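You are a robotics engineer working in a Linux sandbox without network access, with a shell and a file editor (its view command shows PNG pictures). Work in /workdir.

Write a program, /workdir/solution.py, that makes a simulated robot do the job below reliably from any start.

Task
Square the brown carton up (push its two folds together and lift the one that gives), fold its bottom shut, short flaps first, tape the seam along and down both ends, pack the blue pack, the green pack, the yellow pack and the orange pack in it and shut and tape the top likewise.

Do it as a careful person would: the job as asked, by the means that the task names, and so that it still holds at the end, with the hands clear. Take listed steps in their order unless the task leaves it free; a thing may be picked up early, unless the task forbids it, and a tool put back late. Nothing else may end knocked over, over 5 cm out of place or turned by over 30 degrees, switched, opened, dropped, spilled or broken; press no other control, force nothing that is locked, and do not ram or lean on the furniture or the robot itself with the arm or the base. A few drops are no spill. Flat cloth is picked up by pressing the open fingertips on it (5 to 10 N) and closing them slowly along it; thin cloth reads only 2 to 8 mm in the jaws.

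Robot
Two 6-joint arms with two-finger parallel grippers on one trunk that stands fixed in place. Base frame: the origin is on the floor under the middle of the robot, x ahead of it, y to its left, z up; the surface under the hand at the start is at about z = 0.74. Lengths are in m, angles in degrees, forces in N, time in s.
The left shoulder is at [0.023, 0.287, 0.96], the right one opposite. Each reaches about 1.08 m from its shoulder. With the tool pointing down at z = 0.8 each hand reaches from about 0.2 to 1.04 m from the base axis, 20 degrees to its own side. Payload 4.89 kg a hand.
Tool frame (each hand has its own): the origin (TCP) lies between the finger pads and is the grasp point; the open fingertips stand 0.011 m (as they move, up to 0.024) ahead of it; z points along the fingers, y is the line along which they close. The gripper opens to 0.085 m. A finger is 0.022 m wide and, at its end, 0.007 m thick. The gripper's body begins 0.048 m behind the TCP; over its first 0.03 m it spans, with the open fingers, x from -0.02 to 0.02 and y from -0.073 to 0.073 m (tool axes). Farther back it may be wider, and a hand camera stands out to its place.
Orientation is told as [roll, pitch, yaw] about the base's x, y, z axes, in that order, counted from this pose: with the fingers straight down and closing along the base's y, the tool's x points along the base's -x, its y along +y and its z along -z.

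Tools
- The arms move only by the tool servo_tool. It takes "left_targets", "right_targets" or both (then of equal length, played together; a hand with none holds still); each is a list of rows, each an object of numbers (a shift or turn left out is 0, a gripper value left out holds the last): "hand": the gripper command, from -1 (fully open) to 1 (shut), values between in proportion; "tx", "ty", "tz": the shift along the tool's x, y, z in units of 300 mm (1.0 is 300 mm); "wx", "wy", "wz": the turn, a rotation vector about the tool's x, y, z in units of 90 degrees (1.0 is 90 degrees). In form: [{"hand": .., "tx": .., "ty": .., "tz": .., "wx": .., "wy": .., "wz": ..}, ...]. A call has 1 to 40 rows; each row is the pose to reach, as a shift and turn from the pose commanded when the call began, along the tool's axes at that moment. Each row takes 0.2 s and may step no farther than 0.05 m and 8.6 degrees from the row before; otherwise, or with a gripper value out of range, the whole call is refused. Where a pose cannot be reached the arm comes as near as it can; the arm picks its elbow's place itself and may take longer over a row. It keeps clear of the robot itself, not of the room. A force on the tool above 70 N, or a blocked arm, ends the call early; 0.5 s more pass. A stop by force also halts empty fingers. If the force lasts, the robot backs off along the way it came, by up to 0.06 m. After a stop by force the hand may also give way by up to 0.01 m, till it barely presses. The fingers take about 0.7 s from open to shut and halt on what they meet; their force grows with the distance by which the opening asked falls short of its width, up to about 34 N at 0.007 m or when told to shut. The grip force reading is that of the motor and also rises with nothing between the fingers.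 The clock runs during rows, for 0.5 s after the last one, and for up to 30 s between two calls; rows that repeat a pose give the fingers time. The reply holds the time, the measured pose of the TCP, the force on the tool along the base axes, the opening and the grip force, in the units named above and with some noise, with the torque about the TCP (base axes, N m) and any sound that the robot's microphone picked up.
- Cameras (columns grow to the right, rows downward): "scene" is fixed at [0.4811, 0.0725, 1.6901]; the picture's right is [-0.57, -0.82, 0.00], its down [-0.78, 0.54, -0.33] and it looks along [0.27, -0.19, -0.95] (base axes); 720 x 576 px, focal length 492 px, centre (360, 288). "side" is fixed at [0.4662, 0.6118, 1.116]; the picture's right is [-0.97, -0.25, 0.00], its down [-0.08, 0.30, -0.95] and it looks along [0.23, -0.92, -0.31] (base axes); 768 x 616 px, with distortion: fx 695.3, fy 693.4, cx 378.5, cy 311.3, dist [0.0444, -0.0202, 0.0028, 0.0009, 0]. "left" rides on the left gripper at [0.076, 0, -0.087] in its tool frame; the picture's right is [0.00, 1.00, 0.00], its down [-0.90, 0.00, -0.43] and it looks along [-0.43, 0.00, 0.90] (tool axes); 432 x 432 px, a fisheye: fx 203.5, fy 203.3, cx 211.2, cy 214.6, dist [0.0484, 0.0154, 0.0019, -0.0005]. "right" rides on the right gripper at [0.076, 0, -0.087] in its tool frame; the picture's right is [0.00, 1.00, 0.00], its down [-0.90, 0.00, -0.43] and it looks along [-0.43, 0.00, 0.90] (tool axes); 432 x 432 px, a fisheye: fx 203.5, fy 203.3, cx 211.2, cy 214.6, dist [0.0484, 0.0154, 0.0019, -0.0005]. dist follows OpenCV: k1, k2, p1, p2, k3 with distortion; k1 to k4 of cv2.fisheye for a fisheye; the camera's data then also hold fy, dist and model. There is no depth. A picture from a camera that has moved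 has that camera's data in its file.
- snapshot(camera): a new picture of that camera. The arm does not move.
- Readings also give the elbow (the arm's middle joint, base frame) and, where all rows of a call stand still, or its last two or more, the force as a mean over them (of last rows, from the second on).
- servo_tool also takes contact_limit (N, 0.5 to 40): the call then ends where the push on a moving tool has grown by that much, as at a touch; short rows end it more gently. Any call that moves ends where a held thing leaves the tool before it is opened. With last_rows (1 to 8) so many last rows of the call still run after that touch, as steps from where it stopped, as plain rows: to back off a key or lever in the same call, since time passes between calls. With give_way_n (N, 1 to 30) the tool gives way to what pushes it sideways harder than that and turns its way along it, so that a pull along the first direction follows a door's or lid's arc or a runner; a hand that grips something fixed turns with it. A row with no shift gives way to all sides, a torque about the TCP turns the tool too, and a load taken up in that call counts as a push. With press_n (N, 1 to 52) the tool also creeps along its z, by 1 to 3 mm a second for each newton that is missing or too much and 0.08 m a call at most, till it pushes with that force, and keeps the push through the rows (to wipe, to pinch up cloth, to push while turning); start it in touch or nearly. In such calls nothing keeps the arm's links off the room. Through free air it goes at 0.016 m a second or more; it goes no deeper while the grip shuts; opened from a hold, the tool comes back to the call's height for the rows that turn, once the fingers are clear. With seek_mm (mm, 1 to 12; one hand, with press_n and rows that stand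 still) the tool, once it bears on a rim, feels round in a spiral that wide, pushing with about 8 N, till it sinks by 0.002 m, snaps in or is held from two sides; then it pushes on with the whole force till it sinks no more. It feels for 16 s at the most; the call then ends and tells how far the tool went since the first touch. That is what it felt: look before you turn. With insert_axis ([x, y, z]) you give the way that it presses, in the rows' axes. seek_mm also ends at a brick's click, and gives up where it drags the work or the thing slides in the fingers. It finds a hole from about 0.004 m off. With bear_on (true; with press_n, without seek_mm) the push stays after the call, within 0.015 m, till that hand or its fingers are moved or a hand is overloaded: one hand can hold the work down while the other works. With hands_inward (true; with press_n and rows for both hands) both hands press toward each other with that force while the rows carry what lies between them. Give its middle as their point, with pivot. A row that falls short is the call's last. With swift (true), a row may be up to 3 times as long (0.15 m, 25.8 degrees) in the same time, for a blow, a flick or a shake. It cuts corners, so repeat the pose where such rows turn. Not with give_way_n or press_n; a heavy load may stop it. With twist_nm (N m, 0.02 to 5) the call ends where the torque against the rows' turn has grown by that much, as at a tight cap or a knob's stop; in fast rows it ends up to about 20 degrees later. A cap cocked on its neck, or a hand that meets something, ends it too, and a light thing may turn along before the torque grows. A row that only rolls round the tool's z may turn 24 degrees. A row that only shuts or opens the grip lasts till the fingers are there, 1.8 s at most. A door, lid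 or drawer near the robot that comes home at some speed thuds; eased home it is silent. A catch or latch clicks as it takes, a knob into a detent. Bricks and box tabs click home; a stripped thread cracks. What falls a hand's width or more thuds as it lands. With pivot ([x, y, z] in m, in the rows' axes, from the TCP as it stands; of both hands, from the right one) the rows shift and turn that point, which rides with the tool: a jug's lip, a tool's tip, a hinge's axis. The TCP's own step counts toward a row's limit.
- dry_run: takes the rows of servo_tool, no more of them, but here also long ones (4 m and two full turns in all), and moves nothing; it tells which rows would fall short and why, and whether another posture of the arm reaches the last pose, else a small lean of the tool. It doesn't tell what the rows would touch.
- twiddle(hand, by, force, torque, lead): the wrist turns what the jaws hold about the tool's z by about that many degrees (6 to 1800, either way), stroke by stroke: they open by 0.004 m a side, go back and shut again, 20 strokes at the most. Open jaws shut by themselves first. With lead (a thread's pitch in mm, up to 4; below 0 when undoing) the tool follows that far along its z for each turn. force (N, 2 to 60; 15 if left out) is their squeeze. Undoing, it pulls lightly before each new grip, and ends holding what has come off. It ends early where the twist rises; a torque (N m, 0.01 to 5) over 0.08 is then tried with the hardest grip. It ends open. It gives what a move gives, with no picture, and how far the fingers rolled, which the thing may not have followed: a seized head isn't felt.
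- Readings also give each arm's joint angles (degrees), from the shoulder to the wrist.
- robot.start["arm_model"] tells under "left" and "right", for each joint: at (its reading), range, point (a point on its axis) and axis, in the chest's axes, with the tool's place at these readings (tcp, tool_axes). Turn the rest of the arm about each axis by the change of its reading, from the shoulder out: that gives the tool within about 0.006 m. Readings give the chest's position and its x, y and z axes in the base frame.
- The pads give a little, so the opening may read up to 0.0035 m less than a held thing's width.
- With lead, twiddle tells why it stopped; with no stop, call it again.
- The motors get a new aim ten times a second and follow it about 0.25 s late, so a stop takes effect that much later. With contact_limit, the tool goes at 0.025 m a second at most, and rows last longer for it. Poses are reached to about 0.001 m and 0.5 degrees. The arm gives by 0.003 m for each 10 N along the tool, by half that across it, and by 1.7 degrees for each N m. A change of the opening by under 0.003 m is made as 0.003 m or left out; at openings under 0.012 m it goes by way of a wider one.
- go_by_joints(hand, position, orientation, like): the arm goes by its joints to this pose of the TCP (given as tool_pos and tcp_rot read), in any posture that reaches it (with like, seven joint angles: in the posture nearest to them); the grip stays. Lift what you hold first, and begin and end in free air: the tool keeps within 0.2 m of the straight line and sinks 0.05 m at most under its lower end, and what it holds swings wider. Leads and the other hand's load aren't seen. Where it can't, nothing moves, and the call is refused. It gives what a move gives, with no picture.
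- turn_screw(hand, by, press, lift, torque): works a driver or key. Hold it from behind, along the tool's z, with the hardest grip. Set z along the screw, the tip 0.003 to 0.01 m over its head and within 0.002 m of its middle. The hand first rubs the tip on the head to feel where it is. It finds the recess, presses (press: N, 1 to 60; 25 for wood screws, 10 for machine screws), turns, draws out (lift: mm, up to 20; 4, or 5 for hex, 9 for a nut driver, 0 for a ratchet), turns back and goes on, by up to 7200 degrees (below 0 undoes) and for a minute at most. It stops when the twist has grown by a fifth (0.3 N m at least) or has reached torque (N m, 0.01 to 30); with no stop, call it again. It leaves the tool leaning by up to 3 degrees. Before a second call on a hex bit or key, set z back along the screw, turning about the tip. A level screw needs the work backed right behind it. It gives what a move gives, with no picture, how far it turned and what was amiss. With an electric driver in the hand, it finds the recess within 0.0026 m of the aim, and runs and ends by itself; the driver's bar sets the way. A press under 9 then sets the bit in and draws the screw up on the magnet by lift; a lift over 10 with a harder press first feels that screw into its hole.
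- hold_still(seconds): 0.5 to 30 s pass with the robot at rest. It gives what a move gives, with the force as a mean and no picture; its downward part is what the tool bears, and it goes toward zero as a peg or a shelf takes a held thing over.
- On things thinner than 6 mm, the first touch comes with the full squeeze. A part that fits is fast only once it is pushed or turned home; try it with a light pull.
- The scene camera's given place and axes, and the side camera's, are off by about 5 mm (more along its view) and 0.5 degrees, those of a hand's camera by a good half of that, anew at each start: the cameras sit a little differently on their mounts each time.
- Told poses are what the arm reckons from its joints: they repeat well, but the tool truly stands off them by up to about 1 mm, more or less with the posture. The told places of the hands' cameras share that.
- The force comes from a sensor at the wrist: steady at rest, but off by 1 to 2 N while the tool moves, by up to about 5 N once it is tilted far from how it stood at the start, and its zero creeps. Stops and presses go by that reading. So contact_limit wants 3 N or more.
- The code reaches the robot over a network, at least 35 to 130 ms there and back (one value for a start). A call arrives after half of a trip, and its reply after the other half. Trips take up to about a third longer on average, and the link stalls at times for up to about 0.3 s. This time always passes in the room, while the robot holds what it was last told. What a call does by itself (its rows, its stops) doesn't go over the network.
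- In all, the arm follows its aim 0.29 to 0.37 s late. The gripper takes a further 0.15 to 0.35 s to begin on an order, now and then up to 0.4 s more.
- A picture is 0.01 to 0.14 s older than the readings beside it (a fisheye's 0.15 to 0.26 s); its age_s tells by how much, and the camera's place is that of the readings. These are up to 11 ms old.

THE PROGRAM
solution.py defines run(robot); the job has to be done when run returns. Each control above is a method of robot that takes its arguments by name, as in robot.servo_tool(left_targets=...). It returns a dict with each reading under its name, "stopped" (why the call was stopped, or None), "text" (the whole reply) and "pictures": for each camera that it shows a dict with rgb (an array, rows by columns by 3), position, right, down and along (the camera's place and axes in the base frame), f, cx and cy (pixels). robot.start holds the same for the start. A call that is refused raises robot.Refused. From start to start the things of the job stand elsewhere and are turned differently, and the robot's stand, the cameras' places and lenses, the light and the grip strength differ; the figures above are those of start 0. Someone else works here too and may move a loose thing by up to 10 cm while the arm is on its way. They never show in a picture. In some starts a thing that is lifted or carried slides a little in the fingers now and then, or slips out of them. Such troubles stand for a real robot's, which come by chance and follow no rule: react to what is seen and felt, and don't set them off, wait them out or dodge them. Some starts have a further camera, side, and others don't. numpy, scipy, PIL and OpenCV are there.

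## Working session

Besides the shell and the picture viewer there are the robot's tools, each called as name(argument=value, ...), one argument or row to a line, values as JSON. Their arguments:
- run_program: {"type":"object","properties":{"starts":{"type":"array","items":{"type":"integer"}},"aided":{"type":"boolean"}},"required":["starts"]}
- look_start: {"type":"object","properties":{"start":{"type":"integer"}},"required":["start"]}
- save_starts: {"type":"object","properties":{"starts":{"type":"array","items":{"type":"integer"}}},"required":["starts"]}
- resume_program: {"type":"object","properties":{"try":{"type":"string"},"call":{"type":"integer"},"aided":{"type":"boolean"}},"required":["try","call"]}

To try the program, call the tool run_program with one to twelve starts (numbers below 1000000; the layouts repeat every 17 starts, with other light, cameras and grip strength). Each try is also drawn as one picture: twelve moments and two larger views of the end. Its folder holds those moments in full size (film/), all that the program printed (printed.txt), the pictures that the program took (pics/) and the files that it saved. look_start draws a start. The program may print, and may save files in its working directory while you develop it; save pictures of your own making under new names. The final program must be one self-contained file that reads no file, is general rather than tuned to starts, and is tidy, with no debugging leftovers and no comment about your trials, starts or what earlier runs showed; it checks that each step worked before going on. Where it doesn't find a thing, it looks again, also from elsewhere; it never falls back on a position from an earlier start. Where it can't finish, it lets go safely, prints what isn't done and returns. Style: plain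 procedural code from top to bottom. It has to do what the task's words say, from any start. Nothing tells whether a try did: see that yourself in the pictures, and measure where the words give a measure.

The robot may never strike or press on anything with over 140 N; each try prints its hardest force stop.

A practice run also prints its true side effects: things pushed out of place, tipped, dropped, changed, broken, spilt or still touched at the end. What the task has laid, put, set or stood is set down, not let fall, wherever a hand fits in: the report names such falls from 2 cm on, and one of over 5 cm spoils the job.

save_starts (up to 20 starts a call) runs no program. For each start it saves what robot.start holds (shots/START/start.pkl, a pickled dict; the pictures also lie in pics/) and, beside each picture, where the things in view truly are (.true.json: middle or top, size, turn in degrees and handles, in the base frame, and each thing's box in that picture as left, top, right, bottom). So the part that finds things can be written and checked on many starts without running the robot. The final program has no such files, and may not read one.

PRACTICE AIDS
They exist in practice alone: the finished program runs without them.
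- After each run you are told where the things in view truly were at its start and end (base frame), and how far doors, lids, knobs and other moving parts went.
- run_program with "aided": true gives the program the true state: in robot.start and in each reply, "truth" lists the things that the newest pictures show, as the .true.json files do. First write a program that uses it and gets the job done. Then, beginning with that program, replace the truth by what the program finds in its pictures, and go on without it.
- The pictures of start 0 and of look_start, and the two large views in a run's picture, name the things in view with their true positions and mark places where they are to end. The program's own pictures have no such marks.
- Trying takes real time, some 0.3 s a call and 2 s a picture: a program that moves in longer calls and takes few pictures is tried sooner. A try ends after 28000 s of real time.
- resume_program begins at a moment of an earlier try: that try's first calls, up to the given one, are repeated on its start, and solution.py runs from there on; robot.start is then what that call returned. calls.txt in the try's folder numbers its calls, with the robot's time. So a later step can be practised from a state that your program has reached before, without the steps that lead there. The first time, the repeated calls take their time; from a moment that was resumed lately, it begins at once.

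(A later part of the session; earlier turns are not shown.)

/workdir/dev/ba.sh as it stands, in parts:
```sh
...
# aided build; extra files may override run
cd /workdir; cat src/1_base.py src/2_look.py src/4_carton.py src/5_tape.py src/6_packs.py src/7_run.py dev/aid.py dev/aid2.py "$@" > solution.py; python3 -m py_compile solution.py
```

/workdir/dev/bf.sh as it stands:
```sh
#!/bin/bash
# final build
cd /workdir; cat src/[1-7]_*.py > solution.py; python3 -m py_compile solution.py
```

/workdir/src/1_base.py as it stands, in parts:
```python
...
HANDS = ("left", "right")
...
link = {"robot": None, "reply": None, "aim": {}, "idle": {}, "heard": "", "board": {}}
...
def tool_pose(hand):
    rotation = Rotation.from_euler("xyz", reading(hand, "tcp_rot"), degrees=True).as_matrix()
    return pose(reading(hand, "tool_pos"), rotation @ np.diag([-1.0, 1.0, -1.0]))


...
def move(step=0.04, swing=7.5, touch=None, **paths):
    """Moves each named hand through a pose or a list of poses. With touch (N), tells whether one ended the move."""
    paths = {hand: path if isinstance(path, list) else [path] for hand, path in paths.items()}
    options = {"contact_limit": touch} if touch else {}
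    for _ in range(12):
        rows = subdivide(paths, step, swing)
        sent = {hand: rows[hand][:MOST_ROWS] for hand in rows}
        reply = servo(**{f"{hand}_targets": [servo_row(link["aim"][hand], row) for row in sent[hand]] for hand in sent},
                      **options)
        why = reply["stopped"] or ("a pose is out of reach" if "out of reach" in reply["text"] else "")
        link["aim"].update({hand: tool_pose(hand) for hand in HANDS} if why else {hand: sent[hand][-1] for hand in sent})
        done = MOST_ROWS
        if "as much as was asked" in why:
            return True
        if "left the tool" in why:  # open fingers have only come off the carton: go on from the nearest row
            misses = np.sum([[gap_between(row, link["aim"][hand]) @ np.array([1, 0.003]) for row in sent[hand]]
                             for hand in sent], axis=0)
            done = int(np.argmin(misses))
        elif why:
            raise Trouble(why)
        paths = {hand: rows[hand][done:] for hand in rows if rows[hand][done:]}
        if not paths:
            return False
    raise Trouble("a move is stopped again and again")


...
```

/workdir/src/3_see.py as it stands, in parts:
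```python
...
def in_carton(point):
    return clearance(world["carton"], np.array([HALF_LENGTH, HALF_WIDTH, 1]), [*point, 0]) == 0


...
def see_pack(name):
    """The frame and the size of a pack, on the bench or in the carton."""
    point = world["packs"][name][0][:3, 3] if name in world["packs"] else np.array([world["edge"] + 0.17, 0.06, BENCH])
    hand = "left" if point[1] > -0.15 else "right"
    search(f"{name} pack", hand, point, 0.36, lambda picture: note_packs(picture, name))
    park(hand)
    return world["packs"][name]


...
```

```bash
cd /workdir && cat src/4_carton.py src/5_tape.py
```

```text
# ---------------------------------------------------------------- room on the bench

def pack_balls(but=None):
    return [[*frame[:3, 3], np.hypot(*size[:2]) / 2] for name, (frame, size) in world["packs"].items() if name != but]


def gun_balls():
    parts = [(HUB, ROLL_RADIUS), (ROLLER, 0.02), (HANDLE_END, 0.015), (GUN_GRIP + [-0.03, 0, 0], 0.02)]
    return [[*place(world["gun"], point), radius] for point, radius in parts]


def lying_depth():
    """The x of a lying carton: at the bench's front, so that wrists below the bench's top have room."""
    return max(world["edge"] + 0.065, 0.6)


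def opening_place(flat):
    """Where to slide the flat carton to have room for a hand at each fold; None if it lies well enough."""
    balls = pack_balls() + gun_balls()
    half = np.array([FLAT_LENGTH / 2, HALF_HEIGHT + FLAP, 0.1])
    x = lying_depth()

    def merit(goal):
        way = min(clearance(between(flat, goal, share), half, balls) for share in (0.2, 0.4, 0.6, 0.8, 1.0))
        folds = clearance(goal, np.array([FLAT_LENGTH / 2 + 0.035, 0.04, 0.1]), balls)
        return (min(way, 0.015) + min(folds, 0.03) - 0.4 * abs(goal[0, 3] - x) - 0.03 * abs(goal[1, 3] + 0.17)
                - 0.0004 * abs(heading_of(goal) + 90))

    best = max((level_pose(x, y, heading) for y in np.arange(-0.5, 0.0, 0.01) for heading in (-100, -90, -80)),
               key=merit)
    return None if merit(flat) > merit(best) - 0.009 else best


def standing_place(state, heading):
    """Where the carton is set down: as near the robot's middle as the packs leave room for it and the hands."""
    x = lying_depth() if state in ("tube", "on its side") else max(world["edge"] + 0.115, 0.71)
    half = np.array([0.175, 0.125, 0.2] if state == "on its side" else [0.115, 0.085, 0.2])
    room = 0.045 if state == "upright" else 0.015
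    wanted = -0.1 if world["packs"] else world["carton"][1, 3]

    def merit(goal):
        return (min(clearance(goal, half, pack_balls()), room) + min(clearance(goal, half, gun_balls()), 0.05)
                - 0.1 * abs(goal[1, 3] - wanted) - 2 * max(0, -0.31 - goal[1, 3]) * (state != "on its side"))

    return max((level_pose(x, y, heading, CENTRE_HEIGHT[state]) for y in np.arange(-0.45, 0.0, 0.005)), key=merit)


# ---------------------------------------------------------------- squaring the carton up

def slide_flat(flat, goal):
    """Slides and turns the flat carton on the bench, under a fingertip of each hand."""
    spots = {"left": [-0.13, -0.015, FLAT_THICKNESS], "right": [0.09, -0.015, FLAT_THICKNESS]}
    leans = {"left": toward(-35) * 0.7, "right": toward(10) * 0.4}

    def fingers_on(frame, above):
        return {hand: touching(place(frame, spots[hand]) + UP * above, UP,
                               tool_axes(leans[hand] - UP, -leans[hand]), SHUT) for hand in HANDS}

    grip(left=SHUT, right=SHUT)
    come_down(0.92, **fingers_on(flat, 0.012))
    tare(*HANDS)
    move(step=0.004, **fingers_on(flat, 0.0))
    depths = {hand: bear(hand, 8) for hand in HANDS}
    # The fingertips creep on the board, so they go a little farther than the carton has to.
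    way = [fingers_on(between(flat, goal, share), 0.0) for share in np.linspace(0, 1.1, 9)[1:]]
    move(step=0.01, **{hand: [shifted(step[hand], -UP * depths[hand]) for step in way] for hand in HANDS})
    rise(0.92, *HANDS)


def push_folds(flat):
    """Pushes the two folds together, lifts the right one, and bends it past square against its spring."""
    u, v = flat[:3, 0], flat[:3, 1]
    hinge, wall, opening = np.array([0.03, 0.003]), 0.149, 0.05

    def drift(angle):
        return u * 0.06 * np.clip((angle - 50) / 35, 0, 1)

    def left(beyond, angle=0.0, height=0.001):
        axes = tool_axes(blend(blend(-UP, v, 20), u, np.clip((angle - 50) * 0.6, 0, 20)), -u)
        height += FINGER_WIDTH / 2 * abs(axes[2, 0]) + FINGER_THICKNESS * abs(axes[2, 1])
        return touching(place(flat, [-FLAT_LENGTH / 2 - beyond, 0, height]) + drift(angle), -u, axes, SHUT)

    def right(along, height, angle=0.0):
        axes = tool_axes(blend(-UP, u, np.interp(angle, [10, 86, 96, 120, 140], [0, 42, 55, 55, 45])), u)
        pad = [-FINGER_WIDTH / 2, 0, fingertips(opening) - 0.008]
        return tool_with(pad, place(flat, [along, 0, height]) + drift(angle), axes)

    def on_arc(angle, press):
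        fold = hinge + wall * toward(angle)[:2]
        share = np.clip((angle - 70) / 15, 0, 1)
        outward = unit(unit(fold + [FLAT_LENGTH / 2, -hinge[1]]) * (1 - share) + np.array([0.2, 1]) * share)
        return right(*(fold - outward * press), angle)

    grip(left=SHUT, right=opening)
    come_down(0.92, left=left(0.012, height=0.03), right=right(FLAT_LENGTH / 2 + 0.012, 0.04))
    tare(*HANDS)
    move(step=0.008, left=left(0.012), right=right(FLAT_LENGTH / 2 + 0.012, 0.009))
    if max(push_on(hand, UP) for hand in HANDS) > 12:
        raise Trouble("a finger has come down on the carton")
    move(step=0.003, left=left(-0.005), right=right(FLAT_LENGTH / 2 - 0.014, 0.009))
    world["folds lifted"] = True
    angles = (10, 20, 35, 50, 60, 70, 80, 86)
    move(step=0.01, left=[left(-0.003, angle) for angle in angles],
         right=[on_arc(angle, 0.011 if angle < 30 else 0.004 if angle < 60 else 0) for angle in angles])
    move(left=[shifted(link["aim"]["left"], UP * up - u * back) for up, back in ((0.05, 0.04), (0.22, 0.22))])
    # Bearing down on the fold keeps the carton from sliding, till it comes to its stop.
    move(step=0.008, right=[on_arc(*point) for point in ((90, 0.003), (96, 0.006), (104, 0.008), (115, 0.008),
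                                                         (130, 0.005), (140, 0.003))])
    bent = push_on("right", UP) > 12
    move(step=0.01, right=[on_arc(angle, -0.003) for angle in (130, 115, 100, 90)])
    move(step=0.02, right=shifted(link["aim"]["right"], UP * 0.03))
    rise(1.02, "right")
    if not bent:
        raise Trouble("the carton has not bent past square")
    return shifted(flat, drift(90) - u * 0.07 + UP * CENTRE_HEIGHT["tube"])


def square_up():
    """Slides the flat carton to where the hands have room, and opens it into a tube."""
    flat = see_carton("flat", reach=0.18)
    for _ in range(3):
        goal = opening_place(flat)
        if goal is None:
            break
        slide_flat(flat, goal)
        world["carton"] = goal
        flat = see_carton("flat")
    world.update(carton=push_folds(flat), state="tube")


# ---------------------------------------------------------------- turning the carton over

def squeezing(box, pitch, beyond):
    """Both hands at the carton's end walls, pitched about the seam; at pitch 0 they point down."""
    poses = {}
    for hand, side in zip(HANDS, (-1, 1)):
        outward = side * box[:3, 0]
        axes = tool_axes(blend(blend(-UP, -box[:3, 1], pitch), -outward, 30), outward)
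        wall = box[:3, 3] + outward * (HALF_LENGTH + BOARD / 2 + beyond)
        poses[hand] = tool_with([-FINGER_WIDTH / 2, 0, fingertips(0.06)], wall, axes)
    return poses


def over_ends(box, pitch):
    """Both hands in free air, on their way to or from the carton's end walls."""
    return {hand: raised(hand, target, box[2, 3] + 0.19) for hand, target in squeezing(box, pitch, 0.045).items()}


def carrying(box, goal, pitch, roll):
    """The paths of the two hands that carry the squeezed carton to the goal, rolling it away from the robot."""
    start = squeezing(box, pitch, -0.004)
    low, high = box[2, 3] - BENCH, goal[2, 3] - BENCH
    paths = {hand: [] for hand in HANDS}
    for share in np.linspace(0, 1, 13):
        frame = between(box, goal, share)
        frame[2, 3] = BENCH + 0.012 + blend(low, high, roll * share)
        motion = frame @ pose([0, 0, 0], turn([1, 0, 0], -roll * share)) @ np.linalg.inv(box)
        for hand in HANDS:
            paths[hand].append(motion @ start[hand])
    return paths


def pitch_for(box, goal, roll):
    """A pitch of the hands with which both arms can carry the carton to the goal, or None."""
    for pitch in (-70, -62, -78, -85) if roll else (-35, -25, -45, -15, -55):
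        first, last = squeezing(box, pitch, 0.025), squeezing(goal, pitch + roll, 0.025)
        paths = carrying(box, goal, pitch, roll)
        if (all(reaches(hand, first[hand], *paths[hand][::3], last[hand]) for hand in HANDS)
                and all(reaches(hand, over_ends(box, pitch)[hand], first[hand]) for hand in HANDS)
                and all(reaches(hand, last[hand], over_ends(goal, pitch + roll)[hand]) for hand in HANDS)):
            return pitch
    return None


def carry(box, goal, roll):
    """Squeezes the end walls, which also squares the carton, and moves it to the goal."""
    pitch = pitch_for(box, goal, roll)
    if pitch is None:
        raise Trouble("the carton is out of reach")
    grip(left=0.06, right=0.06)
    travel(**over_ends(box, pitch))
    if move(step=0.005, touch=12, **squeezing(box, pitch, 0.022)):
        raise Trouble("a hand has come down on the carton")
    tare(*HANDS)
    move(step=0.005, **squeezing(box, pitch, -0.004))
    if push_on("right", box[:3, 0]) - push_on("left", box[:3, 0]) < 8:
        raise Trouble("the carton is not between the hands")
    move(step=0.02, **carrying(box, goal, pitch, roll))
    move(step=0.005, **{hand: [squeezing(goal, pitch + roll, beyond)[hand] for beyond in (-0.004, 0.022)]
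                        for hand in HANDS})
    move(**over_ends(goal, pitch + roll))
    world["carton"] = goal


def roll_over(before, after):
    """Rolls the carton a quarter turn about its seam."""
    box = see_carton(before, after)
    headings = (-90, -80, -70) if after == "on its side" else (WORK_HEADING, -60, -75, -90)
    for _ in range(3):
        if world["state"] == after:
            return
        goals = [standing_place(after, heading) for heading in headings if abs(heading_of(box) + 90) < 18]
        goal = next((goal for goal in goals if pitch_for(box, goal, 90) is not None), None)
        if goal is None:
            carry(box, standing_place(before, -85), 0)
            box = see_carton(before)
        else:
            carry(box, goal, 90)
            box = see_carton(after, before)
    if world["state"] != after:
        raise Trouble("the carton has not rolled over")


def set_for_work(state):
    """Brings the carton to the place and heading at which it is folded and taped."""
    for _ in range(3):
        box, goal = see_carton(state), standing_place(state, WORK_HEADING)
        distance, angle = gap_between(box, goal)
        if distance < 0.025 and angle < 7:
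            return box
        carry(box, goal, 0)
    raise Trouble("the carton does not stay in its place")


# ---------------------------------------------------------------- folding

def on_flap(hinge, inward, angle, out, axes, opening, finger=0):
    """The tool pose that has a fingertip on the outer face of a flap, this far out from its hinge."""
    normal = blend(-inward, UP, angle)
    return touching(hinge + out * blend(UP, inward, angle) + normal * BOARD / 2, normal, axes, opening, finger)


def fold_short_flaps(box):
    """Folds both short flaps at once; the open right hand is left holding the two down."""
    along, across = box[:3, 0], box[:3, 1]
    upright = tool_axes(-UP, -across)

    def far(angle):
        hinge = place(box, [HALF_LENGTH, -0.03, SHORT_HINGE])
        return on_flap(hinge, -along, angle, 0.06, upright, OPEN, np.sign(upright[:, 1] @ along))

    def near(angle):
        hinge, out = place(box, [-HALF_LENGTH, -0.03, SHORT_HINGE]), np.interp(angle, [10, 80], [0.058, 0.028])
        return on_flap(hinge, along, angle, out, tool_axes(along * 0.8 - UP, -along), SHUT)

    grip(left=SHUT, right=OPEN)
    come_down(box[2, 3] + 0.19, left=near(-20), right=far(-20))
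    tare(*HANDS)
    move(step=0.008, left=[near(angle) for angle in (0, 15, 30, 50, 70, 90, 97)],
         right=[far(angle) for angle in (0, 15, 30, 42, 52, 62, 75, 85, 96)])
    if not 1.5 < push_on("right", UP) < 30:
        raise Trouble("the short flaps are not down")
    move(left=[shifted(near(97), UP * up - along * back) for up, back in ((0.03, 0.03), (0.12, 0.05))])


def fold_long_flap(hand, box, side, leans):
    """Folds one long flap with the shut fingers, pushing through the carton's middle, and bears on it."""
    along, inward = box[:3, 0], -side * box[:3, 1]
    hinge = place(box, [0, side * HALF_WIDTH, HALF_HEIGHT])

    def sweep(lean):
        axes = tool_axes(along * lean + inward * 0.42 - UP, -along if hand == "left" else -inward)
        path = [on_flap(hinge, inward, angle, np.interp(angle, [0, 90], [0.064, 0.053]), axes, SHUT)
                for angle in (-20, 0, 15, 30, 45, 60, 75, 90)]
        return [shifted(path[0], UP * 0.035)] + path

    path = sweep(least_lean(hand, sweep, leans))
    grip(**{hand: SHUT})
    if gap_between(link["aim"][hand], path[0])[0] > 0.3:
        travel(**{hand: raised(hand, path[0], box[2, 3] + 0.19)})
    move(**{hand: path[:2]})
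    tare(hand)
    if move(step=0.008, touch=25, **{hand: path[2:]}):
        raise Trouble("a long flap jams")
    bear(hand, 13)


def fold_flaps(box):
    """Folds the short flaps, then the long ones; the left hand is left holding both long ones down."""
    along, across = box[:3, 0], box[:3, 1]
    holding = not world["short flaps in"]
    if holding:
        fold_short_flaps(box)
    fold_long_flap("left", box, 1, (0.6, 0.8, 1.0, 1.2, 1.4))
    world["short flaps in"] = True
    if holding:
        box = shifted(box, -across * 0.006)
        move(step=0.02, right=[shifted(link["aim"]["right"], by) for by in (UP * 0.02, UP * 0.1 - across * 0.02)])
    fold_long_flap("right", box, -1, (-0.15,))

    opening, axes = 0.05, tool_axes(along * 0.7 - UP, -along)

    def astride(angle):
        out = np.interp(angle, [30, 90], [0.06, HALF_WIDTH - (opening + FINGER_THICKNESS) / 2])
        hinge = place(box, [-0.085, HALF_WIDTH, HALF_HEIGHT])
        return on_flap(hinge, -across, angle, out, axes, opening, np.sign(axes[:, 1] @ across))

    move(step=0.015, left=[shifted(link["aim"]["left"], UP * up + across * out)
                           for up, out in ((0.02, 0.005), (0.045, 0.03))])
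    grip(left=opening)
    move(left=astride(20))
    tare("left")
    move(step=0.008, left=[astride(angle) for angle in (45, 60, 75, 90)])
    bear("left", 10)
    rise(box[2, 3] + 0.19, "right")
    bear("left", 18)
    tips = place(tool_pose("left"), [0, 0, fingertips(opening)])
    if abs(tips[2] - box[2, 3] - HALF_HEIGHT - 0.008) > 0.012:
        raise Trouble("the long flaps are not flat")
    world["carton"] = box


# ---------------------------------------------------------------- taping

def close_on_handle(grasp, width):
    """Brings the fingers to the gun's handle and shuts them; opens them again if it is not between them."""
    grip(right=0.065)
    come_down(1.0, right=shifted(grasp, UP * 0.06))
    if move(step=0.005, touch=8, right=grasp):
        return False
    grip(right=SHUT)
    if grips("right", width):
        return True
    grip(right=0.065)
    return False


def lay_gun_flat(tipped):
    """Takes a gun that stands on its edge by the handle, and tilts it till it settles on its side plate."""
    side = max((1, -1), key=lambda side: roll_shown(tipped, side))
    along, handle = tipped[:3, 0], place(tipped, [-0.12, 0.031 - ROLL_RADIUS, 0])
    grasp = pose(handle, tool_axes(blend(-UP, along, 15), -along))
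    tilted = pose(handle + UP * 0.012, turn(along, -45 * side) @ grasp[:3, :3])
    if not close_on_handle(grasp, HANDLE_SIZE[2]):
        return
    move(step=0.004, swing=3, right=[shifted(grasp, UP * 0.012), tilted])
    grip(right=0.06)
    move(step=0.008, right=shifted(tilted, -tilted[:3, 2] * 0.08))


def lift_gun(grasp):
    """Lifts the gun and tells whether it sits well in the fingers. Notes where it belongs."""
    if not close_on_handle(grasp, HANDLE_SIZE[1]):
        return False
    handle = see_handle()
    if abs(handle[:3]).max() > 10:
        grip(right=0.065)
        return False
    if world["gun home"] is None:
        world["gun home"] = world["gun"] @ pose([handle[0] / 1000, 0, 0], np.eye(3))
    world["held"] = {"name": "tape gun", "hand": "right", "width": HANDLE_SIZE[1], "handle": handle}
    move(step=0.01, right=shifted(grasp, UP * 0.03))
    rise(0.97, "right")
    return see_gun_hold()[1]


def put_gun_back():
    """Lowers the held gun onto the place that it was taken from."""
    home = world["gun"] = world["gun home"]
    travel(right=raised("right", home @ gun_hold(), 1.0))
    rest = home @ see_gun_hold()[0]
    move(step=0.025, right=shifted(rest, UP * 0.025))
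    move(step=0.004, touch=3, right=shifted(rest, -UP * 0.008))
    world["held"] = None
    grip(right=0.06)
    rise(1.0, "right")


def take_gun():
    """Picks the gun up, again and again till it sits well in the fingers."""
    for _ in range(6):
        gun = see_gun()
        try:
            if gun[2, 2] < 0.5:
                lay_gun_flat(gun)
            elif lift_gun(gun @ gun_hold()):
                return
            elif world["held"]:
                put_gun_back()
        except Slip as slip:
            print(f"Picking the tape gun up: {slip}.")
        rise(1.0, "right")
    raise Trouble("the tape gun cannot be picked up")


def return_gun():
    """Sees to it that the gun lies where it was taken from."""
    if world["gun home"] is None:
        return
    for _ in range(3):
        if world["held"]:
            put_gun_back()
        distance, angle = gap_between(see_gun(), world["gun home"])
        if distance < 0.02 and angle < 10:
            world["gun home"] = None
            return
        take_gun()
    raise Trouble("the tape gun does not stay in its place")


def gun_at(box, along, height, lean):
    """The gun with its roller at this place over the seam, its handle leaning the way it travels."""
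    x, z = blend(-UP, box[:3, 0], lean), -box[:3, 1]
    return tool_with(ROLLER, place(box, [along, 0, height]), np.column_stack([x, np.cross(z, x), z]))


def roll(box, *stations, step=0.005):
    """Moves the roller through stations (along, height, lean), allowing for how the gun now sits in the fingers."""
    hold, _ = see_gun_hold()
    link["heard"] = ""
    move(step=step, swing=3, right=[gun_at(box, *station) @ hold for station in stations])


def stroke(box, *stations):
    """Rolls on, and listens that tape comes off the roll in one piece."""
    roll(box, *stations)
    if "rip" not in link["heard"] or "snap" in link["heard"]:
        raise Trouble("the tape does not follow the roller")


def hold_beside(box):
    """Takes the left hand off the seam, to hold the carton down beside it."""
    along, across = box[:3, 0], box[:3, 1]

    def beside(lean):
        axes = tool_axes(along * lean - across * 0.6 - UP, -along)
        return [touching(place(box, [-0.05, 0.058, HALF_HEIGHT + above]), UP, axes, SHUT)
                for above in (0.04, 0.014, 0.002)]

    path = beside(least_lean("left", beside, (0.5, 0.7, 0.9, 1.1)))
    move(step=0.008, left=shifted(link["aim"]["left"], UP * 0.04 - along * 0.02))
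    grip(left=SHUT)
    move(left=path[:2])
    tare("left")
    move(step=0.004, left=path[2])
    bear("left", 14)


def lay_strip(box):
    """Rolls the tape up the far end wall, along the seam and down the near end wall, and cuts it."""
    along = box[:3, 0]
    travel(right=gun_at(box, 0.16, 0.1, 0) @ gun_hold())
    roll(box, (0.14, 0.006, 0), step=0.02)
    roll(box, (0.135, 0.006, 0))
    tare("right")
    roll(box, (0.114, 0.006, 0))
    box = shifted(box, -along * (bear("right", 6, along, give=0.0015) - 0.006))

    height = 0.057
    stroke(box, (0.108, 0.024, 0), (0.110, 0.04, 10), (0.112, 0.052, 20), (0.112, 0.058, 20), (0.108, 0.0605, 20),
           (0.102, 0.060, 20), (0.09, 0.058, 20), (0.078, height, 20))
    for station, lean in ((0.047, 22), (0.016, 25), (-0.015, 30), (-0.046, 37), (-0.077, 44), (-0.108, 50)):
        if station == -0.015:
            hold_beside(box)
        height -= bear("right", 7, give=0.0007, deepest=0.006)
        stroke(box, (station, height, lean))

    # Pressed onto the edge, the leaning gun would jam; so it goes round the edge clear of it.
    roll(box, (-0.116, 0.063, 55), (-0.128, 0.06, 58), (-0.129, 0.045, 58))
    tare("right")
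    roll(box, (-0.121, 0.044, 58))
    wall = -0.121 + bear("right", 6, -along, give=0.0007)
    stroke(box, (wall, 0.012, 58))
    for lean in (50, 45, 41, 37, 33):
        roll(box, (wall, 0.012, lean))
        if "snap" in link["heard"]:
            break
    roll(box, (-0.13, 0.014, lean), (-0.15, 0.016, lean))
    move(step=0.02, right=shifted(link["aim"]["right"], UP * 0.1))
```

```bash
cd /workdir && python3 - <<'E'
p='src/3_see.py'; s=open(p).read()
s=s.replace('''hand = "left" if point[1] > -0.15 else "right"''','''hand = "right" if point[1] < -0.15 or in_carton(point) else "left"''')
open(p,'w').write(s)
p='src/1_base.py'; s=open(p).read()
s=s.replace('''        link["aim"].update({hand: tool_pose(hand) for hand in HANDS} if why else {hand: sent[hand][-1] for hand in sent})
''','''        for hand in HANDS if why else sent:
            link["aim"][hand] = tool_pose(hand) if why else sent[hand][-1]
''')
open(p,'w').write(s)
E
bash dev/bf.sh; awk 'length>120' solution.py; wc solution.py; grep -n -i -E "truth|pickle|open\(|imwrite|debug|start [0-9]" solution.py; python3 -m pyflakes solution.py 2>&1 | head; rm -rf /tmp/src_048; cp -r src /tmp/src_048
```

```text
 1524  8901 70742 solution.py
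python3.13: No module named pyflakes
```

run_program(
  starts=[102,103,104,105,106,107],
)

```text
start 102: the program ran to its end; ended at 873 s after 419 calls; force stops 0; side effects: none; picture: runs/048_start102/film.png
truly, at the start (base frame, m): blue pack middle [0.623, 0.027, 0.757], turned -38.0 degrees; brown carton inside top [0.741, -0.217, 0.818], turned -101.0 degrees; green pack middle [0.771, -0.018, 0.755], turned 150.0 degrees; yellow pack middle [0.85, 0.106, 0.753], turned -177.0 degrees; orange pack middle [0.859, 0.014, 0.754], turned 99.0 degrees; brown carton back bottom flap middle [0.67, -0.356, 0.751], turned to 0.0 degrees (shut 90.0, open 0.0); brown carton right bottom flap middle [0.668, -0.386, 0.744], turned to -0.0 degrees (shut 90.0, open 0.0); brown carton front bottom flap middle [0.698, -0.208, 0.742], turned to 0.0 degrees (shut 90.0, open 0.0); brown carton back wall middle [0.755, -0.372, 0.751], turned to 178.0 degrees (shut 90.0, open 0.0); brown carton right wall middle [0.749, -0.401, 0.744], turned to 2.0 degrees (shut 90.0, open 0.0); brown carton left bottom flap middle [0.707, -0.179, 0.748], turned to 0.0 degrees (shut 90.0, open 0.0); brown carton left wall middle [0.788, -0.195, 0.748], turned to 2.0 degrees (shut 90.0, open 0.0); brown carton back top flap middle [0.839, -0.388, 0.751], turned to 0.0 degrees (shut 90.0, open 0.0); brown carton right top flap middle [0.83, -0.417, 0.744], turned to -0.0 degrees (shut 90.0, open 0.0); red tape gun middle [0.768, -0.574, 0.769], turned 5.0 degrees
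truly, at the end (base frame, m): brown carton middle [0.765, -0.145, 0.79], turned -46.0 degrees; blue pack middle [0.68, -0.163, 0.764], turned 134.0 degrees; brown carton inside top [0.71, -0.199, 0.748], turned -46.0 degrees; green pack middle [0.746, -0.234, 0.762], turned -47.0 degrees; yellow pack middle [0.749, -0.236, 0.79], turned 133.0 degrees; orange pack middle [0.682, -0.166, 0.795], turned 134.0 degrees
truly, parts that move: brown carton back bottom flap turns from 90 (shut) to 0 (open) degrees: 0 at the start, 0 to 90.5 on the way, 90 at the end; brown carton right bottom flap turns from 90 (shut) to 0 (open) degrees: -0 at the start, -0 to 94.1 on the way, 89.7 at the end; brown carton front bottom flap turns from 90 (shut) to 0 (open) degrees: 0 at the start, 0 to 90.3 on the way, 90 at the end; brown carton back wall turns from 90 (shut) to 0 (open) degrees: 178 at the start, 45 to 178 on the way, 91.8 at the end; brown carton right wall turns from 90 (shut) to 0 (open) degrees: 2 at the start, 2 to 135.1 on the way, 88.2 at the end; brown carton left bottom flap turns from 90 (shut) to 0 (open) degrees: 0 at the start, 0 to 93.4 on the way, 89.7 at the end; brown carton left wall turns from 90 (shut) to 0 (open) degrees: 2 at the start, 2 to 135.1 on the way, 88.2 at the end; brown carton back top flap turns from 90 (shut) to 0 (open) degrees: 0 at the start, -1 to 90.3 on the way, 90 at the end
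The carton is packed, shut and taped.

start 103: the program ran to its end; ended at 1052 s after 474 calls; force stops 0; side effects: none; picture: runs/048_start103/film.png
truly, at the start (base frame, m): brown carton middle [0.769, -0.147, 0.742], turned -72.0 degrees; blue pack middle [0.76, 0.042, 0.757], turned -166.0 degrees; brown carton inside top [0.729, -0.16, 0.818], turned -72.0 degrees; green pack middle [0.863, 0.034, 0.755], turned 162.0 degrees; yellow pack middle [0.898, 0.149, 0.753], turned 161.0 degrees; orange pack middle [0.761, 0.16, 0.754], turned 49.0 degrees; brown carton back bottom flap middle [0.735, -0.316, 0.751], turned to 0.0 degrees (shut 90.0, open 0.0); brown carton right bottom flap middle [0.748, -0.343, 0.744], turned to -0.0 degrees (shut 90.0, open 0.0); brown carton front bottom flap middle [0.687, -0.174, 0.742], turned to 0.0 degrees (shut 90.0, open 0.0); brown carton left bottom flap middle [0.681, -0.144, 0.748], turned to 0.0 degrees (shut 90.0, open 0.0); brown carton back wall middle [0.816, -0.289, 0.751], turned to 178.0 degrees (shut 90.0, open 0.0); brown carton right wall middle [0.826, -0.318, 0.744], turned to 2.0 degrees (shut 90.0, open 0.0); brown carton left wall middle [0.76, -0.118, 0.748], turned to 2.0 degrees (shut 90.0, open 0.0); brown carton back top flap middle [0.898, -0.262, 0.751], turned to 0.0 degrees (shut 90.0, open 0.0); brown carton right top flap middle [0.904, -0.291, 0.744], turned to -0.0 degrees (shut 90.0, open 0.0); red tape gun middle [0.865, -0.531, 0.769], turned 2.0 degrees
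truly, at the end (base frame, m): brown carton middle [0.822, -0.132, 0.79], turned -46.0 degrees; blue pack middle [0.738, -0.16, 0.764], turned 134.0 degrees; brown carton inside top [0.766, -0.185, 0.748], turned -46.0 degrees; green pack middle [0.807, -0.232, 0.762], turned 134.0 degrees; yellow pack middle [0.807, -0.231, 0.79], turned 134.0 degrees; orange pack middle [0.74, -0.162, 0.795], turned 134.0 degrees
truly, parts that move: brown carton back bottom flap turns from 90 (shut) to 0 (open) degrees: 0 at the start, 0 to 90.4 on the way, 90 at the end; brown carton right bottom flap turns from 90 (shut) to 0 (open) degrees: -0 at the start, -0 to 94.2 on the way, 89.7 at the end; brown carton front bottom flap turns from 90 (shut) to 0 (open) degrees: 0 at the start, 0 to 90.3 on the way, 90 at the end; brown carton left bottom flap turns from 90 (shut) to 0 (open) degrees: 0 at the start, 0 to 93.6 on the way, 89.7 at the end; brown carton back wall turns from 90 (shut) to 0 (open) degrees: 178 at the start, 45 to 178 on the way, 92.5 at the end; brown carton right wall turns from 90 (shut) to 0 (open) degrees: 2 at the start, 2 to 135.1 on the way, 87.5 at the end; brown carton left wall turns from 90 (shut) to 0 (open) degrees: 2 at the start, 2 to 135.1 on the way, 87.5 at the end; brown carton back top flap turns from 90 (shut) to 0 (open) degrees: 0 at the start, -0.7 to 90.3 on the way, 90.1 at the end
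Trying to pack the orange pack: the orange pack has slipped out of the fingers.
The carton is packed, shut and taped.

start 104: the program ran to its end; ended at 929 s after 432 calls; force stops 0; side effects: none; picture: runs/048_start104/film.png
truly, at the start (base frame, m): blue pack middle [0.656, 0.085, 0.757], turned -68.0 degrees; brown carton inside top [0.789, -0.075, 0.818], turned -109.0 degrees; green pack middle [0.884, 0.115, 0.755], turned -31.0 degrees; yellow pack middle [0.748, 0.169, 0.753], turned 111.0 degrees; orange pack middle [0.655, 0.175, 0.754], turned 11.0 degrees; brown carton right bottom flap middle [0.691, -0.231, 0.744], turned to -0.0 degrees (shut 90.0, open 0.0); brown carton back bottom flap middle [0.697, -0.201, 0.751], turned to 0.0 degrees (shut 90.0, open 0.0); brown carton right wall middle [0.768, -0.259, 0.744], turned to 2.0 degrees (shut 90.0, open 0.0); brown carton back wall middle [0.778, -0.23, 0.751], turned to 178.0 degrees (shut 90.0, open 0.0); red tape gun middle [0.778, -0.44, 0.769], turned 32.0 degrees; brown carton right top flap middle [0.846, -0.286, 0.744], turned to -0.0 degrees (shut 90.0, open 0.0); brown carton back top flap middle [0.86, -0.259, 0.751], turned to 0.0 degrees (shut 90.0, open 0.0); brown carton front bottom flap middle [0.747, -0.06, 0.742], turned to 0.0 degrees (shut 90.0, open 0.0); brown carton left bottom flap middle [0.761, -0.033, 0.748], turned to 0.0 degrees (shut 90.0, open 0.0); brown carton left wall middle [0.838, -0.06, 0.748], turned to 2.0 degrees (shut 90.0, open 0.0); brown carton front top flap middle [0.91, -0.117, 0.742], turned to 0.0 degrees (shut 90.0, open 0.0)
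truly, at the end (base frame, m): brown carton middle [0.765, -0.083, 0.79], turned -45.0 degrees; blue pack middle [0.677, -0.098, 0.764], turned 135.0 degrees; brown carton inside top [0.71, -0.137, 0.748], turned -45.0 degrees; green pack middle [0.749, -0.17, 0.762], turned -45.0 degrees; yellow pack middle [0.751, -0.171, 0.79], turned 135.0 degrees; orange pack middle [0.678, -0.101, 0.795], turned -45.0 degrees
truly, parts that move: brown carton right bottom flap turns from 90 (shut) to 0 (open) degrees: -0 at the start, -0 to 93.7 on the way, 89.7 at the end; brown carton back bottom flap turns from 90 (shut) to 0 (open) degrees: 0 at the start, 0 to 90.5 on the way, 90 at the end; brown carton right wall turns from 90 (shut) to 0 (open) degrees: 2 at the start, 2 to 135.1 on the way, 88.2 at the end; brown carton back wall turns from 90 (shut) to 0 (open) degrees: 178 at the start, 45 to 178 on the way, 91.8 at the end; brown carton right top flap turns from 90 (shut) to 0 (open) degrees: -0 at the start, -0 to 92.7 on the way, 89.9 at the end; brown carton back top flap turns from 90 (shut) to 0 (open) degrees: 0 at the start, -1.4 to 90.3 on the way, 90.1 at the end; brown carton front bottom flap turns from 90 (shut) to 0 (open) degrees: 0 at the start, 0 to 90.3 on the way, 90 at the end; brown carton left bottom flap turns from 90 (shut) to 0 (open) degrees: 0 at the start, 0 to 93.6 on the way, 89.7 at the end
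The carton is packed, shut and taped.

start 105: the program ran to its end; ended at 951 s after 440 calls; force stops 0; side effects: none; picture: runs/048_start105/film.png
truly, at the start (base frame, m): brown carton middle [0.714, -0.076, 0.742], turned -88.0 degrees; blue pack middle [0.682, 0.174, 0.757], turned -83.0 degrees; brown carton inside top [0.672, -0.077, 0.818], turned -88.0 degrees; green pack middle [0.806, 0.1, 0.755], turned 136.0 degrees; yellow pack middle [0.885, 0.236, 0.753], turned -180.0 degrees; orange pack middle [0.774, 0.201, 0.754], turned 86.0 degrees; brown carton back bottom flap middle [0.633, -0.229, 0.751], turned to 0.0 degrees (shut 90.0, open 0.0); brown carton right bottom flap middle [0.638, -0.259, 0.744], turned to -0.0 degrees (shut 90.0, open 0.0); brown carton back wall middle [0.72, -0.226, 0.751], turned to 178.0 degrees (shut 90.0, open 0.0); brown carton right wall middle [0.721, -0.256, 0.744], turned to 2.0 degrees (shut 90.0, open 0.0); brown carton front bottom flap middle [0.628, -0.079, 0.742], turned to 0.0 degrees (shut 90.0, open 0.0); brown carton left bottom flap middle [0.631, -0.049, 0.748], turned to 0.0 degrees (shut 90.0, open 0.0); brown carton back top flap middle [0.806, -0.222, 0.751], turned to 0.0 degrees (shut 90.0, open 0.0); brown carton right top flap middle [0.803, -0.253, 0.744], turned to -0.0 degrees (shut 90.0, open 0.0); brown carton left wall middle [0.713, -0.046, 0.748], turned to 2.0 degrees (shut 90.0, open 0.0); brown carton front top flap middle [0.801, -0.073, 0.742], turned to 0.0 degrees (shut 90.0, open 0.0)
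truly, at the end (base frame, m): brown carton middle [0.77, -0.043, 0.79], turned -45.0 degrees; blue pack middle [0.685, -0.065, 0.764], turned 135.0 degrees; brown carton inside top [0.716, -0.097, 0.748], turned -45.0 degrees; green pack middle [0.756, -0.137, 0.762], turned 135.0 degrees; yellow pack middle [0.754, -0.134, 0.79], turned 135.0 degrees; orange pack middle [0.682, -0.063, 0.795], turned -45.0 degrees
truly, parts that move: brown carton back bottom flap turns from 90 (shut) to 0 (open) degrees: 0 at the start, -1.5 to 90.4 on the way, 90 at the end; brown carton right bottom flap turns from 90 (shut) to 0 (open) degrees: -0 at the start, -0 to 94.5 on the way, 89.7 at the end; brown carton back wall turns from 90 (shut) to 0 (open) degrees: 178 at the start, 45 to 178 on the way, 92.2 at the end; brown carton right wall turns from 90 (shut) to 0 (open) degrees: 2 at the start, 2 to 135.1 on the way, 87.8 at the end; brown carton front bottom flap turns from 90 (shut) to 0 (open) degrees: 0 at the start, -1.5 to 90.3 on the way, 90 at the end; brown carton left bottom flap turns from 90 (shut) to 0 (open) degrees: 0 at the start, 0 to 93.8 on the way, 89.7 at the end; brown carton back top flap turns from 90 (shut) to 0 (open) degrees: 0 at the start, -0.3 to 90.3 on the way, 90 at the end; brown carton right top flap turns from 90 (shut) to 0 (open) degrees: -0 at the start, -0 to 92.9 on the way, 89.8 at the end
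Trying to pack the blue pack: the blue pack is not between the fingers.
The carton is packed, shut and taped.

start 106: the program ran to its end; ended at 1109 s after 497 calls; force stops 0; side effects: none; picture: runs/048_start106/film.png
truly, at the start (base frame, m): brown carton middle [0.854, -0.108, 0.742], turned -84.0 degrees; blue pack middle [0.705, 0.086, 0.757], turned -6.0 degrees; brown carton inside top [0.812, -0.112, 0.818], turned -84.0 degrees; green pack middle [0.814, 0.116, 0.755], turned -61.0 degrees; yellow pack middle [0.924, 0.195, 0.753], turned -68.0 degrees; orange pack middle [0.722, 0.224, 0.754], turned -47.0 degrees; brown carton back bottom flap middle [0.783, -0.266, 0.751], turned to 0.0 degrees (shut 90.0, open 0.0); brown carton front bottom flap middle [0.768, -0.117, 0.742], turned to 0.0 degrees (shut 90.0, open 0.0); brown carton right bottom flap middle [0.79, -0.296, 0.744], turned to -0.0 degrees (shut 90.0, open 0.0); brown carton left bottom flap middle [0.769, -0.087, 0.748], turned to 0.0 degrees (shut 90.0, open 0.0); brown carton back wall middle [0.869, -0.257, 0.751], turned to 178.0 degrees (shut 90.0, open 0.0); brown carton right wall middle [0.872, -0.288, 0.744], turned to 2.0 degrees (shut 90.0, open 0.0); brown carton left wall middle [0.851, -0.078, 0.748], turned to 2.0 degrees (shut 90.0, open 0.0); brown carton back top flap middle [0.955, -0.249, 0.751], turned to 0.0 degrees (shut 90.0, open 0.0); brown carton right top flap middle [0.954, -0.279, 0.744], turned to -0.0 degrees (shut 90.0, open 0.0); brown carton front top flap middle [0.94, -0.1, 0.742], turned to 0.0 degrees (shut 90.0, open 0.0)
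truly, at the end (base frame, m): brown carton middle [0.815, -0.078, 0.79], turned -44.0 degrees; blue pack middle [0.72, -0.099, 0.764], turned -45.0 degrees; brown carton inside top [0.762, -0.134, 0.748], turned -44.0 degrees; green pack middle [0.798, -0.169, 0.762], turned -46.0 degrees; yellow pack middle [0.799, -0.168, 0.79], turned -45.0 degrees; orange pack middle [0.72, -0.099, 0.795], turned 135.0 degrees
truly, parts that move: brown carton back bottom flap turns from 90 (shut) to 0 (open) degrees: 0 at the start, 0 to 90.4 on the way, 90 at the end; brown carton front bottom flap turns from 90 (shut) to 0 (open) degrees: 0 at the start, -0.5 to 90.3 on the way, 90 at the end; brown carton right bottom flap turns from 90 (shut) to 0 (open) degrees: -0 at the start, -0 to 94.3 on the way, 89.7 at the end; brown carton left bottom flap turns from 90 (shut) to 0 (open) degrees: 0 at the start, 0 to 93.5 on the way, 89.7 at the end; brown carton back wall turns from 90 (shut) to 0 (open) degrees: 178 at the start, 45 to 178 on the way, 90.7 at the end; brown carton right wall turns from 90 (shut) to 0 (open) degrees: 2 at the start, 2 to 135.1 on the way, 89.3 at the end; brown carton left wall turns from 90 (shut) to 0 (open) degrees: 2 at the start, 2 to 135 on the way, 89.3 at the end; brown carton back top flap turns from 90 (shut) to 0 (open) degrees: 0 at the start, -0.2 to 90.3 on the way, 90 at the end
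The carton is packed, shut and taped.

start 107: the program ran to its end; ended at 903 s after 421 calls; force stops 0; side effects: none; picture: runs/048_start107/film.png
truly, at the start (base frame, m): brown carton middle [0.726, -0.178, 0.742], turned -70.0 degrees; blue pack middle [0.934, 0.125, 0.757], turned -163.0 degrees; brown carton inside top [0.686, -0.192, 0.818], turned -70.0 degrees; green pack middle [0.799, 0.041, 0.755], turned -58.0 degrees; yellow pack middle [0.83, 0.149, 0.753], turned 53.0 degrees; orange pack middle [0.681, 0.13, 0.754], turned -102.0 degrees; brown carton back bottom flap middle [0.697, -0.348, 0.751], turned to 0.0 degrees (shut 90.0, open 0.0); brown carton right bottom flap middle [0.711, -0.375, 0.744], turned to -0.0 degrees (shut 90.0, open 0.0); brown carton back wall middle [0.778, -0.318, 0.751], turned to 178.0 degrees (shut 90.0, open 0.0); brown carton right wall middle [0.788, -0.347, 0.744], turned to 2.0 degrees (shut 90.0, open 0.0); brown carton back top flap middle [0.859, -0.288, 0.751], turned to 0.0 degrees (shut 90.0, open 0.0); brown carton right top flap middle [0.865, -0.318, 0.744], turned to -0.0 degrees (shut 90.0, open 0.0); brown carton front bottom flap middle [0.645, -0.208, 0.742], turned to 0.0 degrees (shut 90.0, open 0.0); brown carton left bottom flap middle [0.638, -0.178, 0.748], turned to 0.0 degrees (shut 90.0, open 0.0); brown carton left wall middle [0.715, -0.149, 0.748], turned to 2.0 degrees (shut 90.0, open 0.0); brown carton front top flap middle [0.807, -0.148, 0.742], turned to 0.0 degrees (shut 90.0, open 0.0)
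truly, at the end (base frame, m): brown carton middle [0.775, -0.071, 0.79], turned -46.0 degrees; blue pack middle [0.69, -0.09, 0.764], turned -46.0 degrees; brown carton inside top [0.72, -0.124, 0.748], turned -46.0 degrees; green pack middle [0.757, -0.16, 0.762], turned -46.0 degrees; yellow pack middle [0.759, -0.161, 0.79], turned -46.0 degrees; orange pack middle [0.689, -0.089, 0.795], turned -46.0 degrees
truly, parts that move: brown carton back bottom flap turns from 90 (shut) to 0 (open) degrees: 0 at the start, 0 to 90.5 on the way, 90 at the end; brown carton right bottom flap turns from 90 (shut) to 0 (open) degrees: -0 at the start, -0 to 94.4 on the way, 89.7 at the end; brown carton back wall turns from 90 (shut) to 0 (open) degrees: 178 at the start, 45 to 178 on the way, 91.9 at the end; brown carton right wall turns from 90 (shut) to 0 (open) degrees: 2 at the start, 2 to 135 on the way, 88.1 at the end; brown carton back top flap turns from 90 (shut) to 0 (open) degrees: 0 at the start, -1.3 to 90.3 on the way, 90 at the end; brown carton right top flap turns from 90 (shut) to 0 (open) degrees: -0 at the start, -0 to 91.9 on the way, 89.8 at the end; brown carton front bottom flap turns from 90 (shut) to 0 (open) degrees: 0 at the start, 0 to 90.3 on the way, 90 at the end; brown carton left bottom flap turns from 90 (shut) to 0 (open) degrees: 0 at the start, 0 to 93.3 on the way, 89.7 at the end
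Picking the tape gun up: the tape gun has slipped out of the fingers.
The carton is packed, shut and taped.
```

View /workdir/runs/048_start102/film.png

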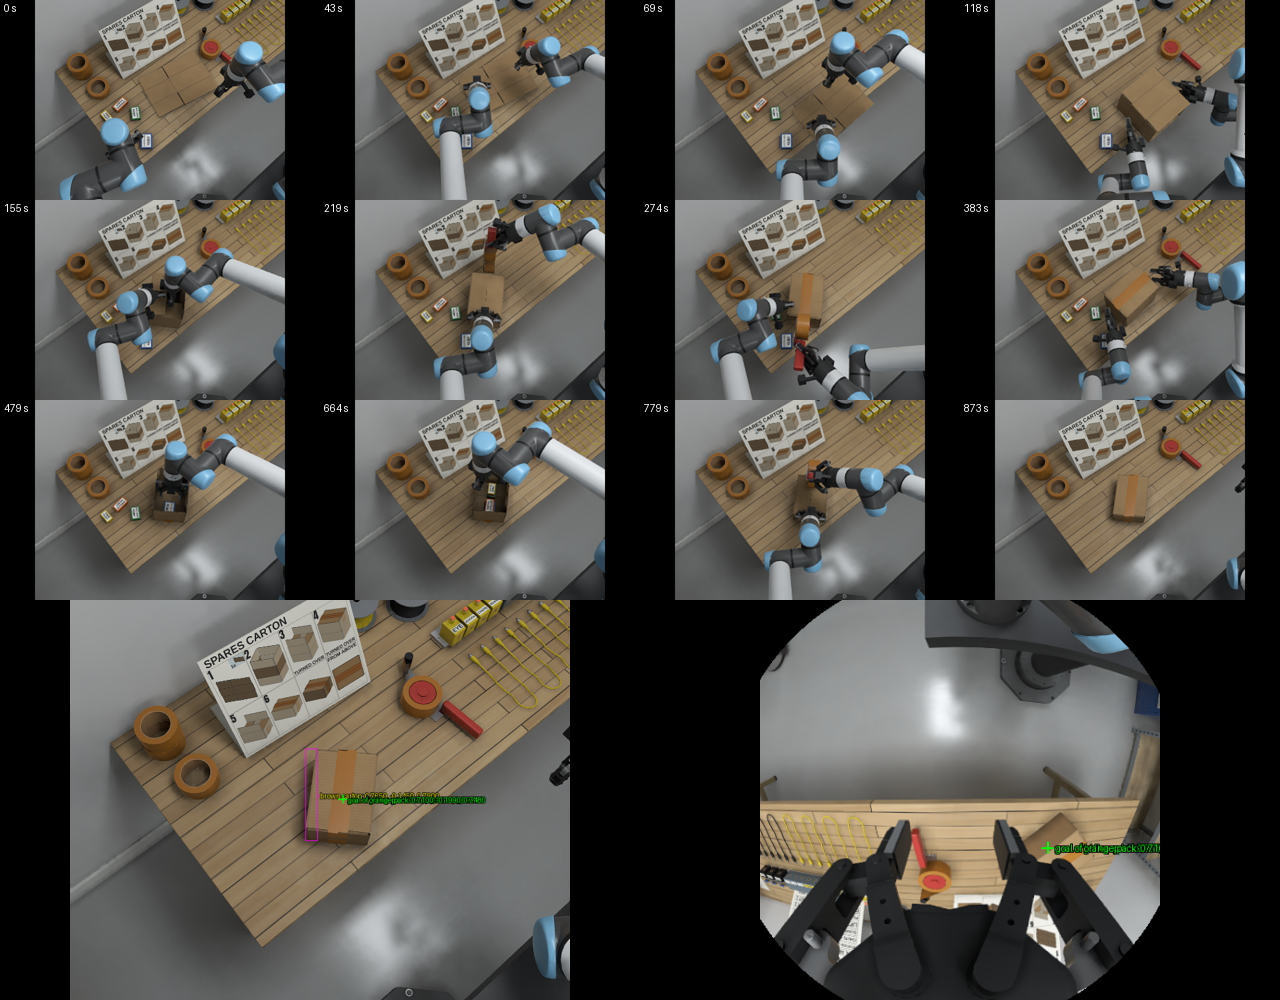

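```bash
cd /workdir && ls runs/048_start102 runs/048_start102/pics | head -120 | tr '\n' ' '; echo; cat dev/ends.py; cat dev/show.py; head -20 runs/048_start102/calls.txt
```

```text
runs/048_start102: calls.txt film film.png pics printed.txt solution.py  runs/048_start102/pics: 000_left.json 000_left.png 000_right.json 000_right.png 000_scene.json 000_scene.png 000_side.json 000_side.png 004_right.json 004_right.png 006_right.json 006_right.png 008_right.json 008_right.png 011_right.json 011_right.png 015_left.json 015_left.png 017_left.json 017_left.png 021_right.json 021_right.png 045_right.json 045_right.png 063_right.json 063_right.png 076_right.json 076_right.png 077_right.json 077_right.png 116_right.json 116_right.png 119_right.json 119_right.png 126_right.json 126_right.png 129_right.json 129_right.png 131_right.json 131_right.png 134_right.json 134_right.png 136_right.json 136_right.png 141_right.json 141_right.png 145_right.json 145_right.png 147_right.json 147_right.png 160_right.json 160_right.png 164_right.json 164_right.png 167_right.json 167_right.png 170_right.json 170_right.png 172_right.json 172_right.png 174_right.json 174_right.png 182_right.json 182_right.png 184_right.json 184_right.png 186_right.json 186_right.png 188_right.json 188_right.png 190_right.json 190_right.png 197_right.json 197_right.png 204_right.json 204_right.png 206_right.json 206_right.png 209_right.json 209_right.png 212_left.json 212_left.png 215_right.json 215_right.png 226_right.json 226_right.png 236_right.json 236_right.png 238_right.json 238_right.png 249_right.json 249_right.png 250_right.json 250_right.png 253_left.json 253_left.png 258_right.json 258_right.png 274_right.json 274_right.png 277_left.json 277_left.png 283_right.json 283_right.png 298_right.json 298_right.png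 301_left.json 301_left.png 307_right.json 307_right.png 322_right.json 
"""ends.py RUNPREFIX : the four tape-check pictures of each start, one row a start -> /tmp/a.png"""
import sys,glob,pickle,cv2,numpy as np
rows=[]
for d in sorted(sum((glob.glob('/workdir/runs/%s*'%a) for a in sys.argv[1:]),[])):
    L=pickle.load(open(d+'/log.pkl','rb')); P=[f for f in sorted(glob.glob(d+'/pics/*.png')) if not f.split('/')[-1].startswith('000')]
    P.sort(key=lambda f:int(f.split('/')[-1].split('_')[0]))
    F=[f for e,f in zip(L,P) if 'check_tape' in e['where']][-4:]
    ims=[cv2.imread(f)[70:330,70:370] for f in F]+[np.zeros((260,300,3),np.uint8)]*(4-len(F))
    r=np.hstack(ims).copy(); cv2.putText(r,d.split('/')[-1],(4,16),0,.55,(0,255,0),2); rows.append(r)
cv2.imwrite('/tmp/a.png',np.vstack(rows))
import cv2, numpy as np, sys, glob
# usage: show.py out scale cols files...   (file[:x0,y0,x1,y1])
out,sc,cols=sys.argv[1],float(sys.argv[2]),int(sys.argv[3])
L=[]
for f in sys.argv[4:]:
    f,*c=f.split(':')
    for g in sorted(glob.glob(f)):
        im=cv2.imread(g)
        if c:
            x0,y0,x1,y1=map(int,c[0].split(',')); im=im[y0:y1,x0:x1]
        im=cv2.resize(im,None,fx=sc,fy=sc,interpolation=cv2.INTER_CUBIC if sc>1 else cv2.INTER_AREA)
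        cv2.putText(im,g.split('/')[-1][:-4],(4,16),0,.55,(0,255,0),2); L.append(im)
H=max(i.shape[0] for i in L); W=max(i.shape[1] for i in L)
L=[cv2.copyMakeBorder(i,0,H-i.shape[0],0,W-i.shape[1],0) for i in L]
while len(L)%cols: L.append(np.zeros_like(L[0]))
cv2.imwrite(out,np.vstack([np.hstack(L[i:i+cols]) for i in range(0,len(L),cols)]))
1 3.3 s servo_tool
2 7.4 s servo_tool
3 7.4 s snapshot
4 8.7 s servo_tool
5 8.7 s snapshot
6 10.8 s servo_tool
7 10.8 s snapshot
8 14.3 s servo_tool
9 14.3 s snapshot
10 18.3 s servo_tool
11 23.0 s servo_tool
12 23.0 s snapshot
13 25.1 s servo_tool
14 25.2 s snapshot
15 30.2 s servo_tool
16 34.4 s servo_tool
17 34.5 s snapshot
18 37.2 s servo_tool
19 43.2 s servo_tool
20 45.8 s servo_tool
```

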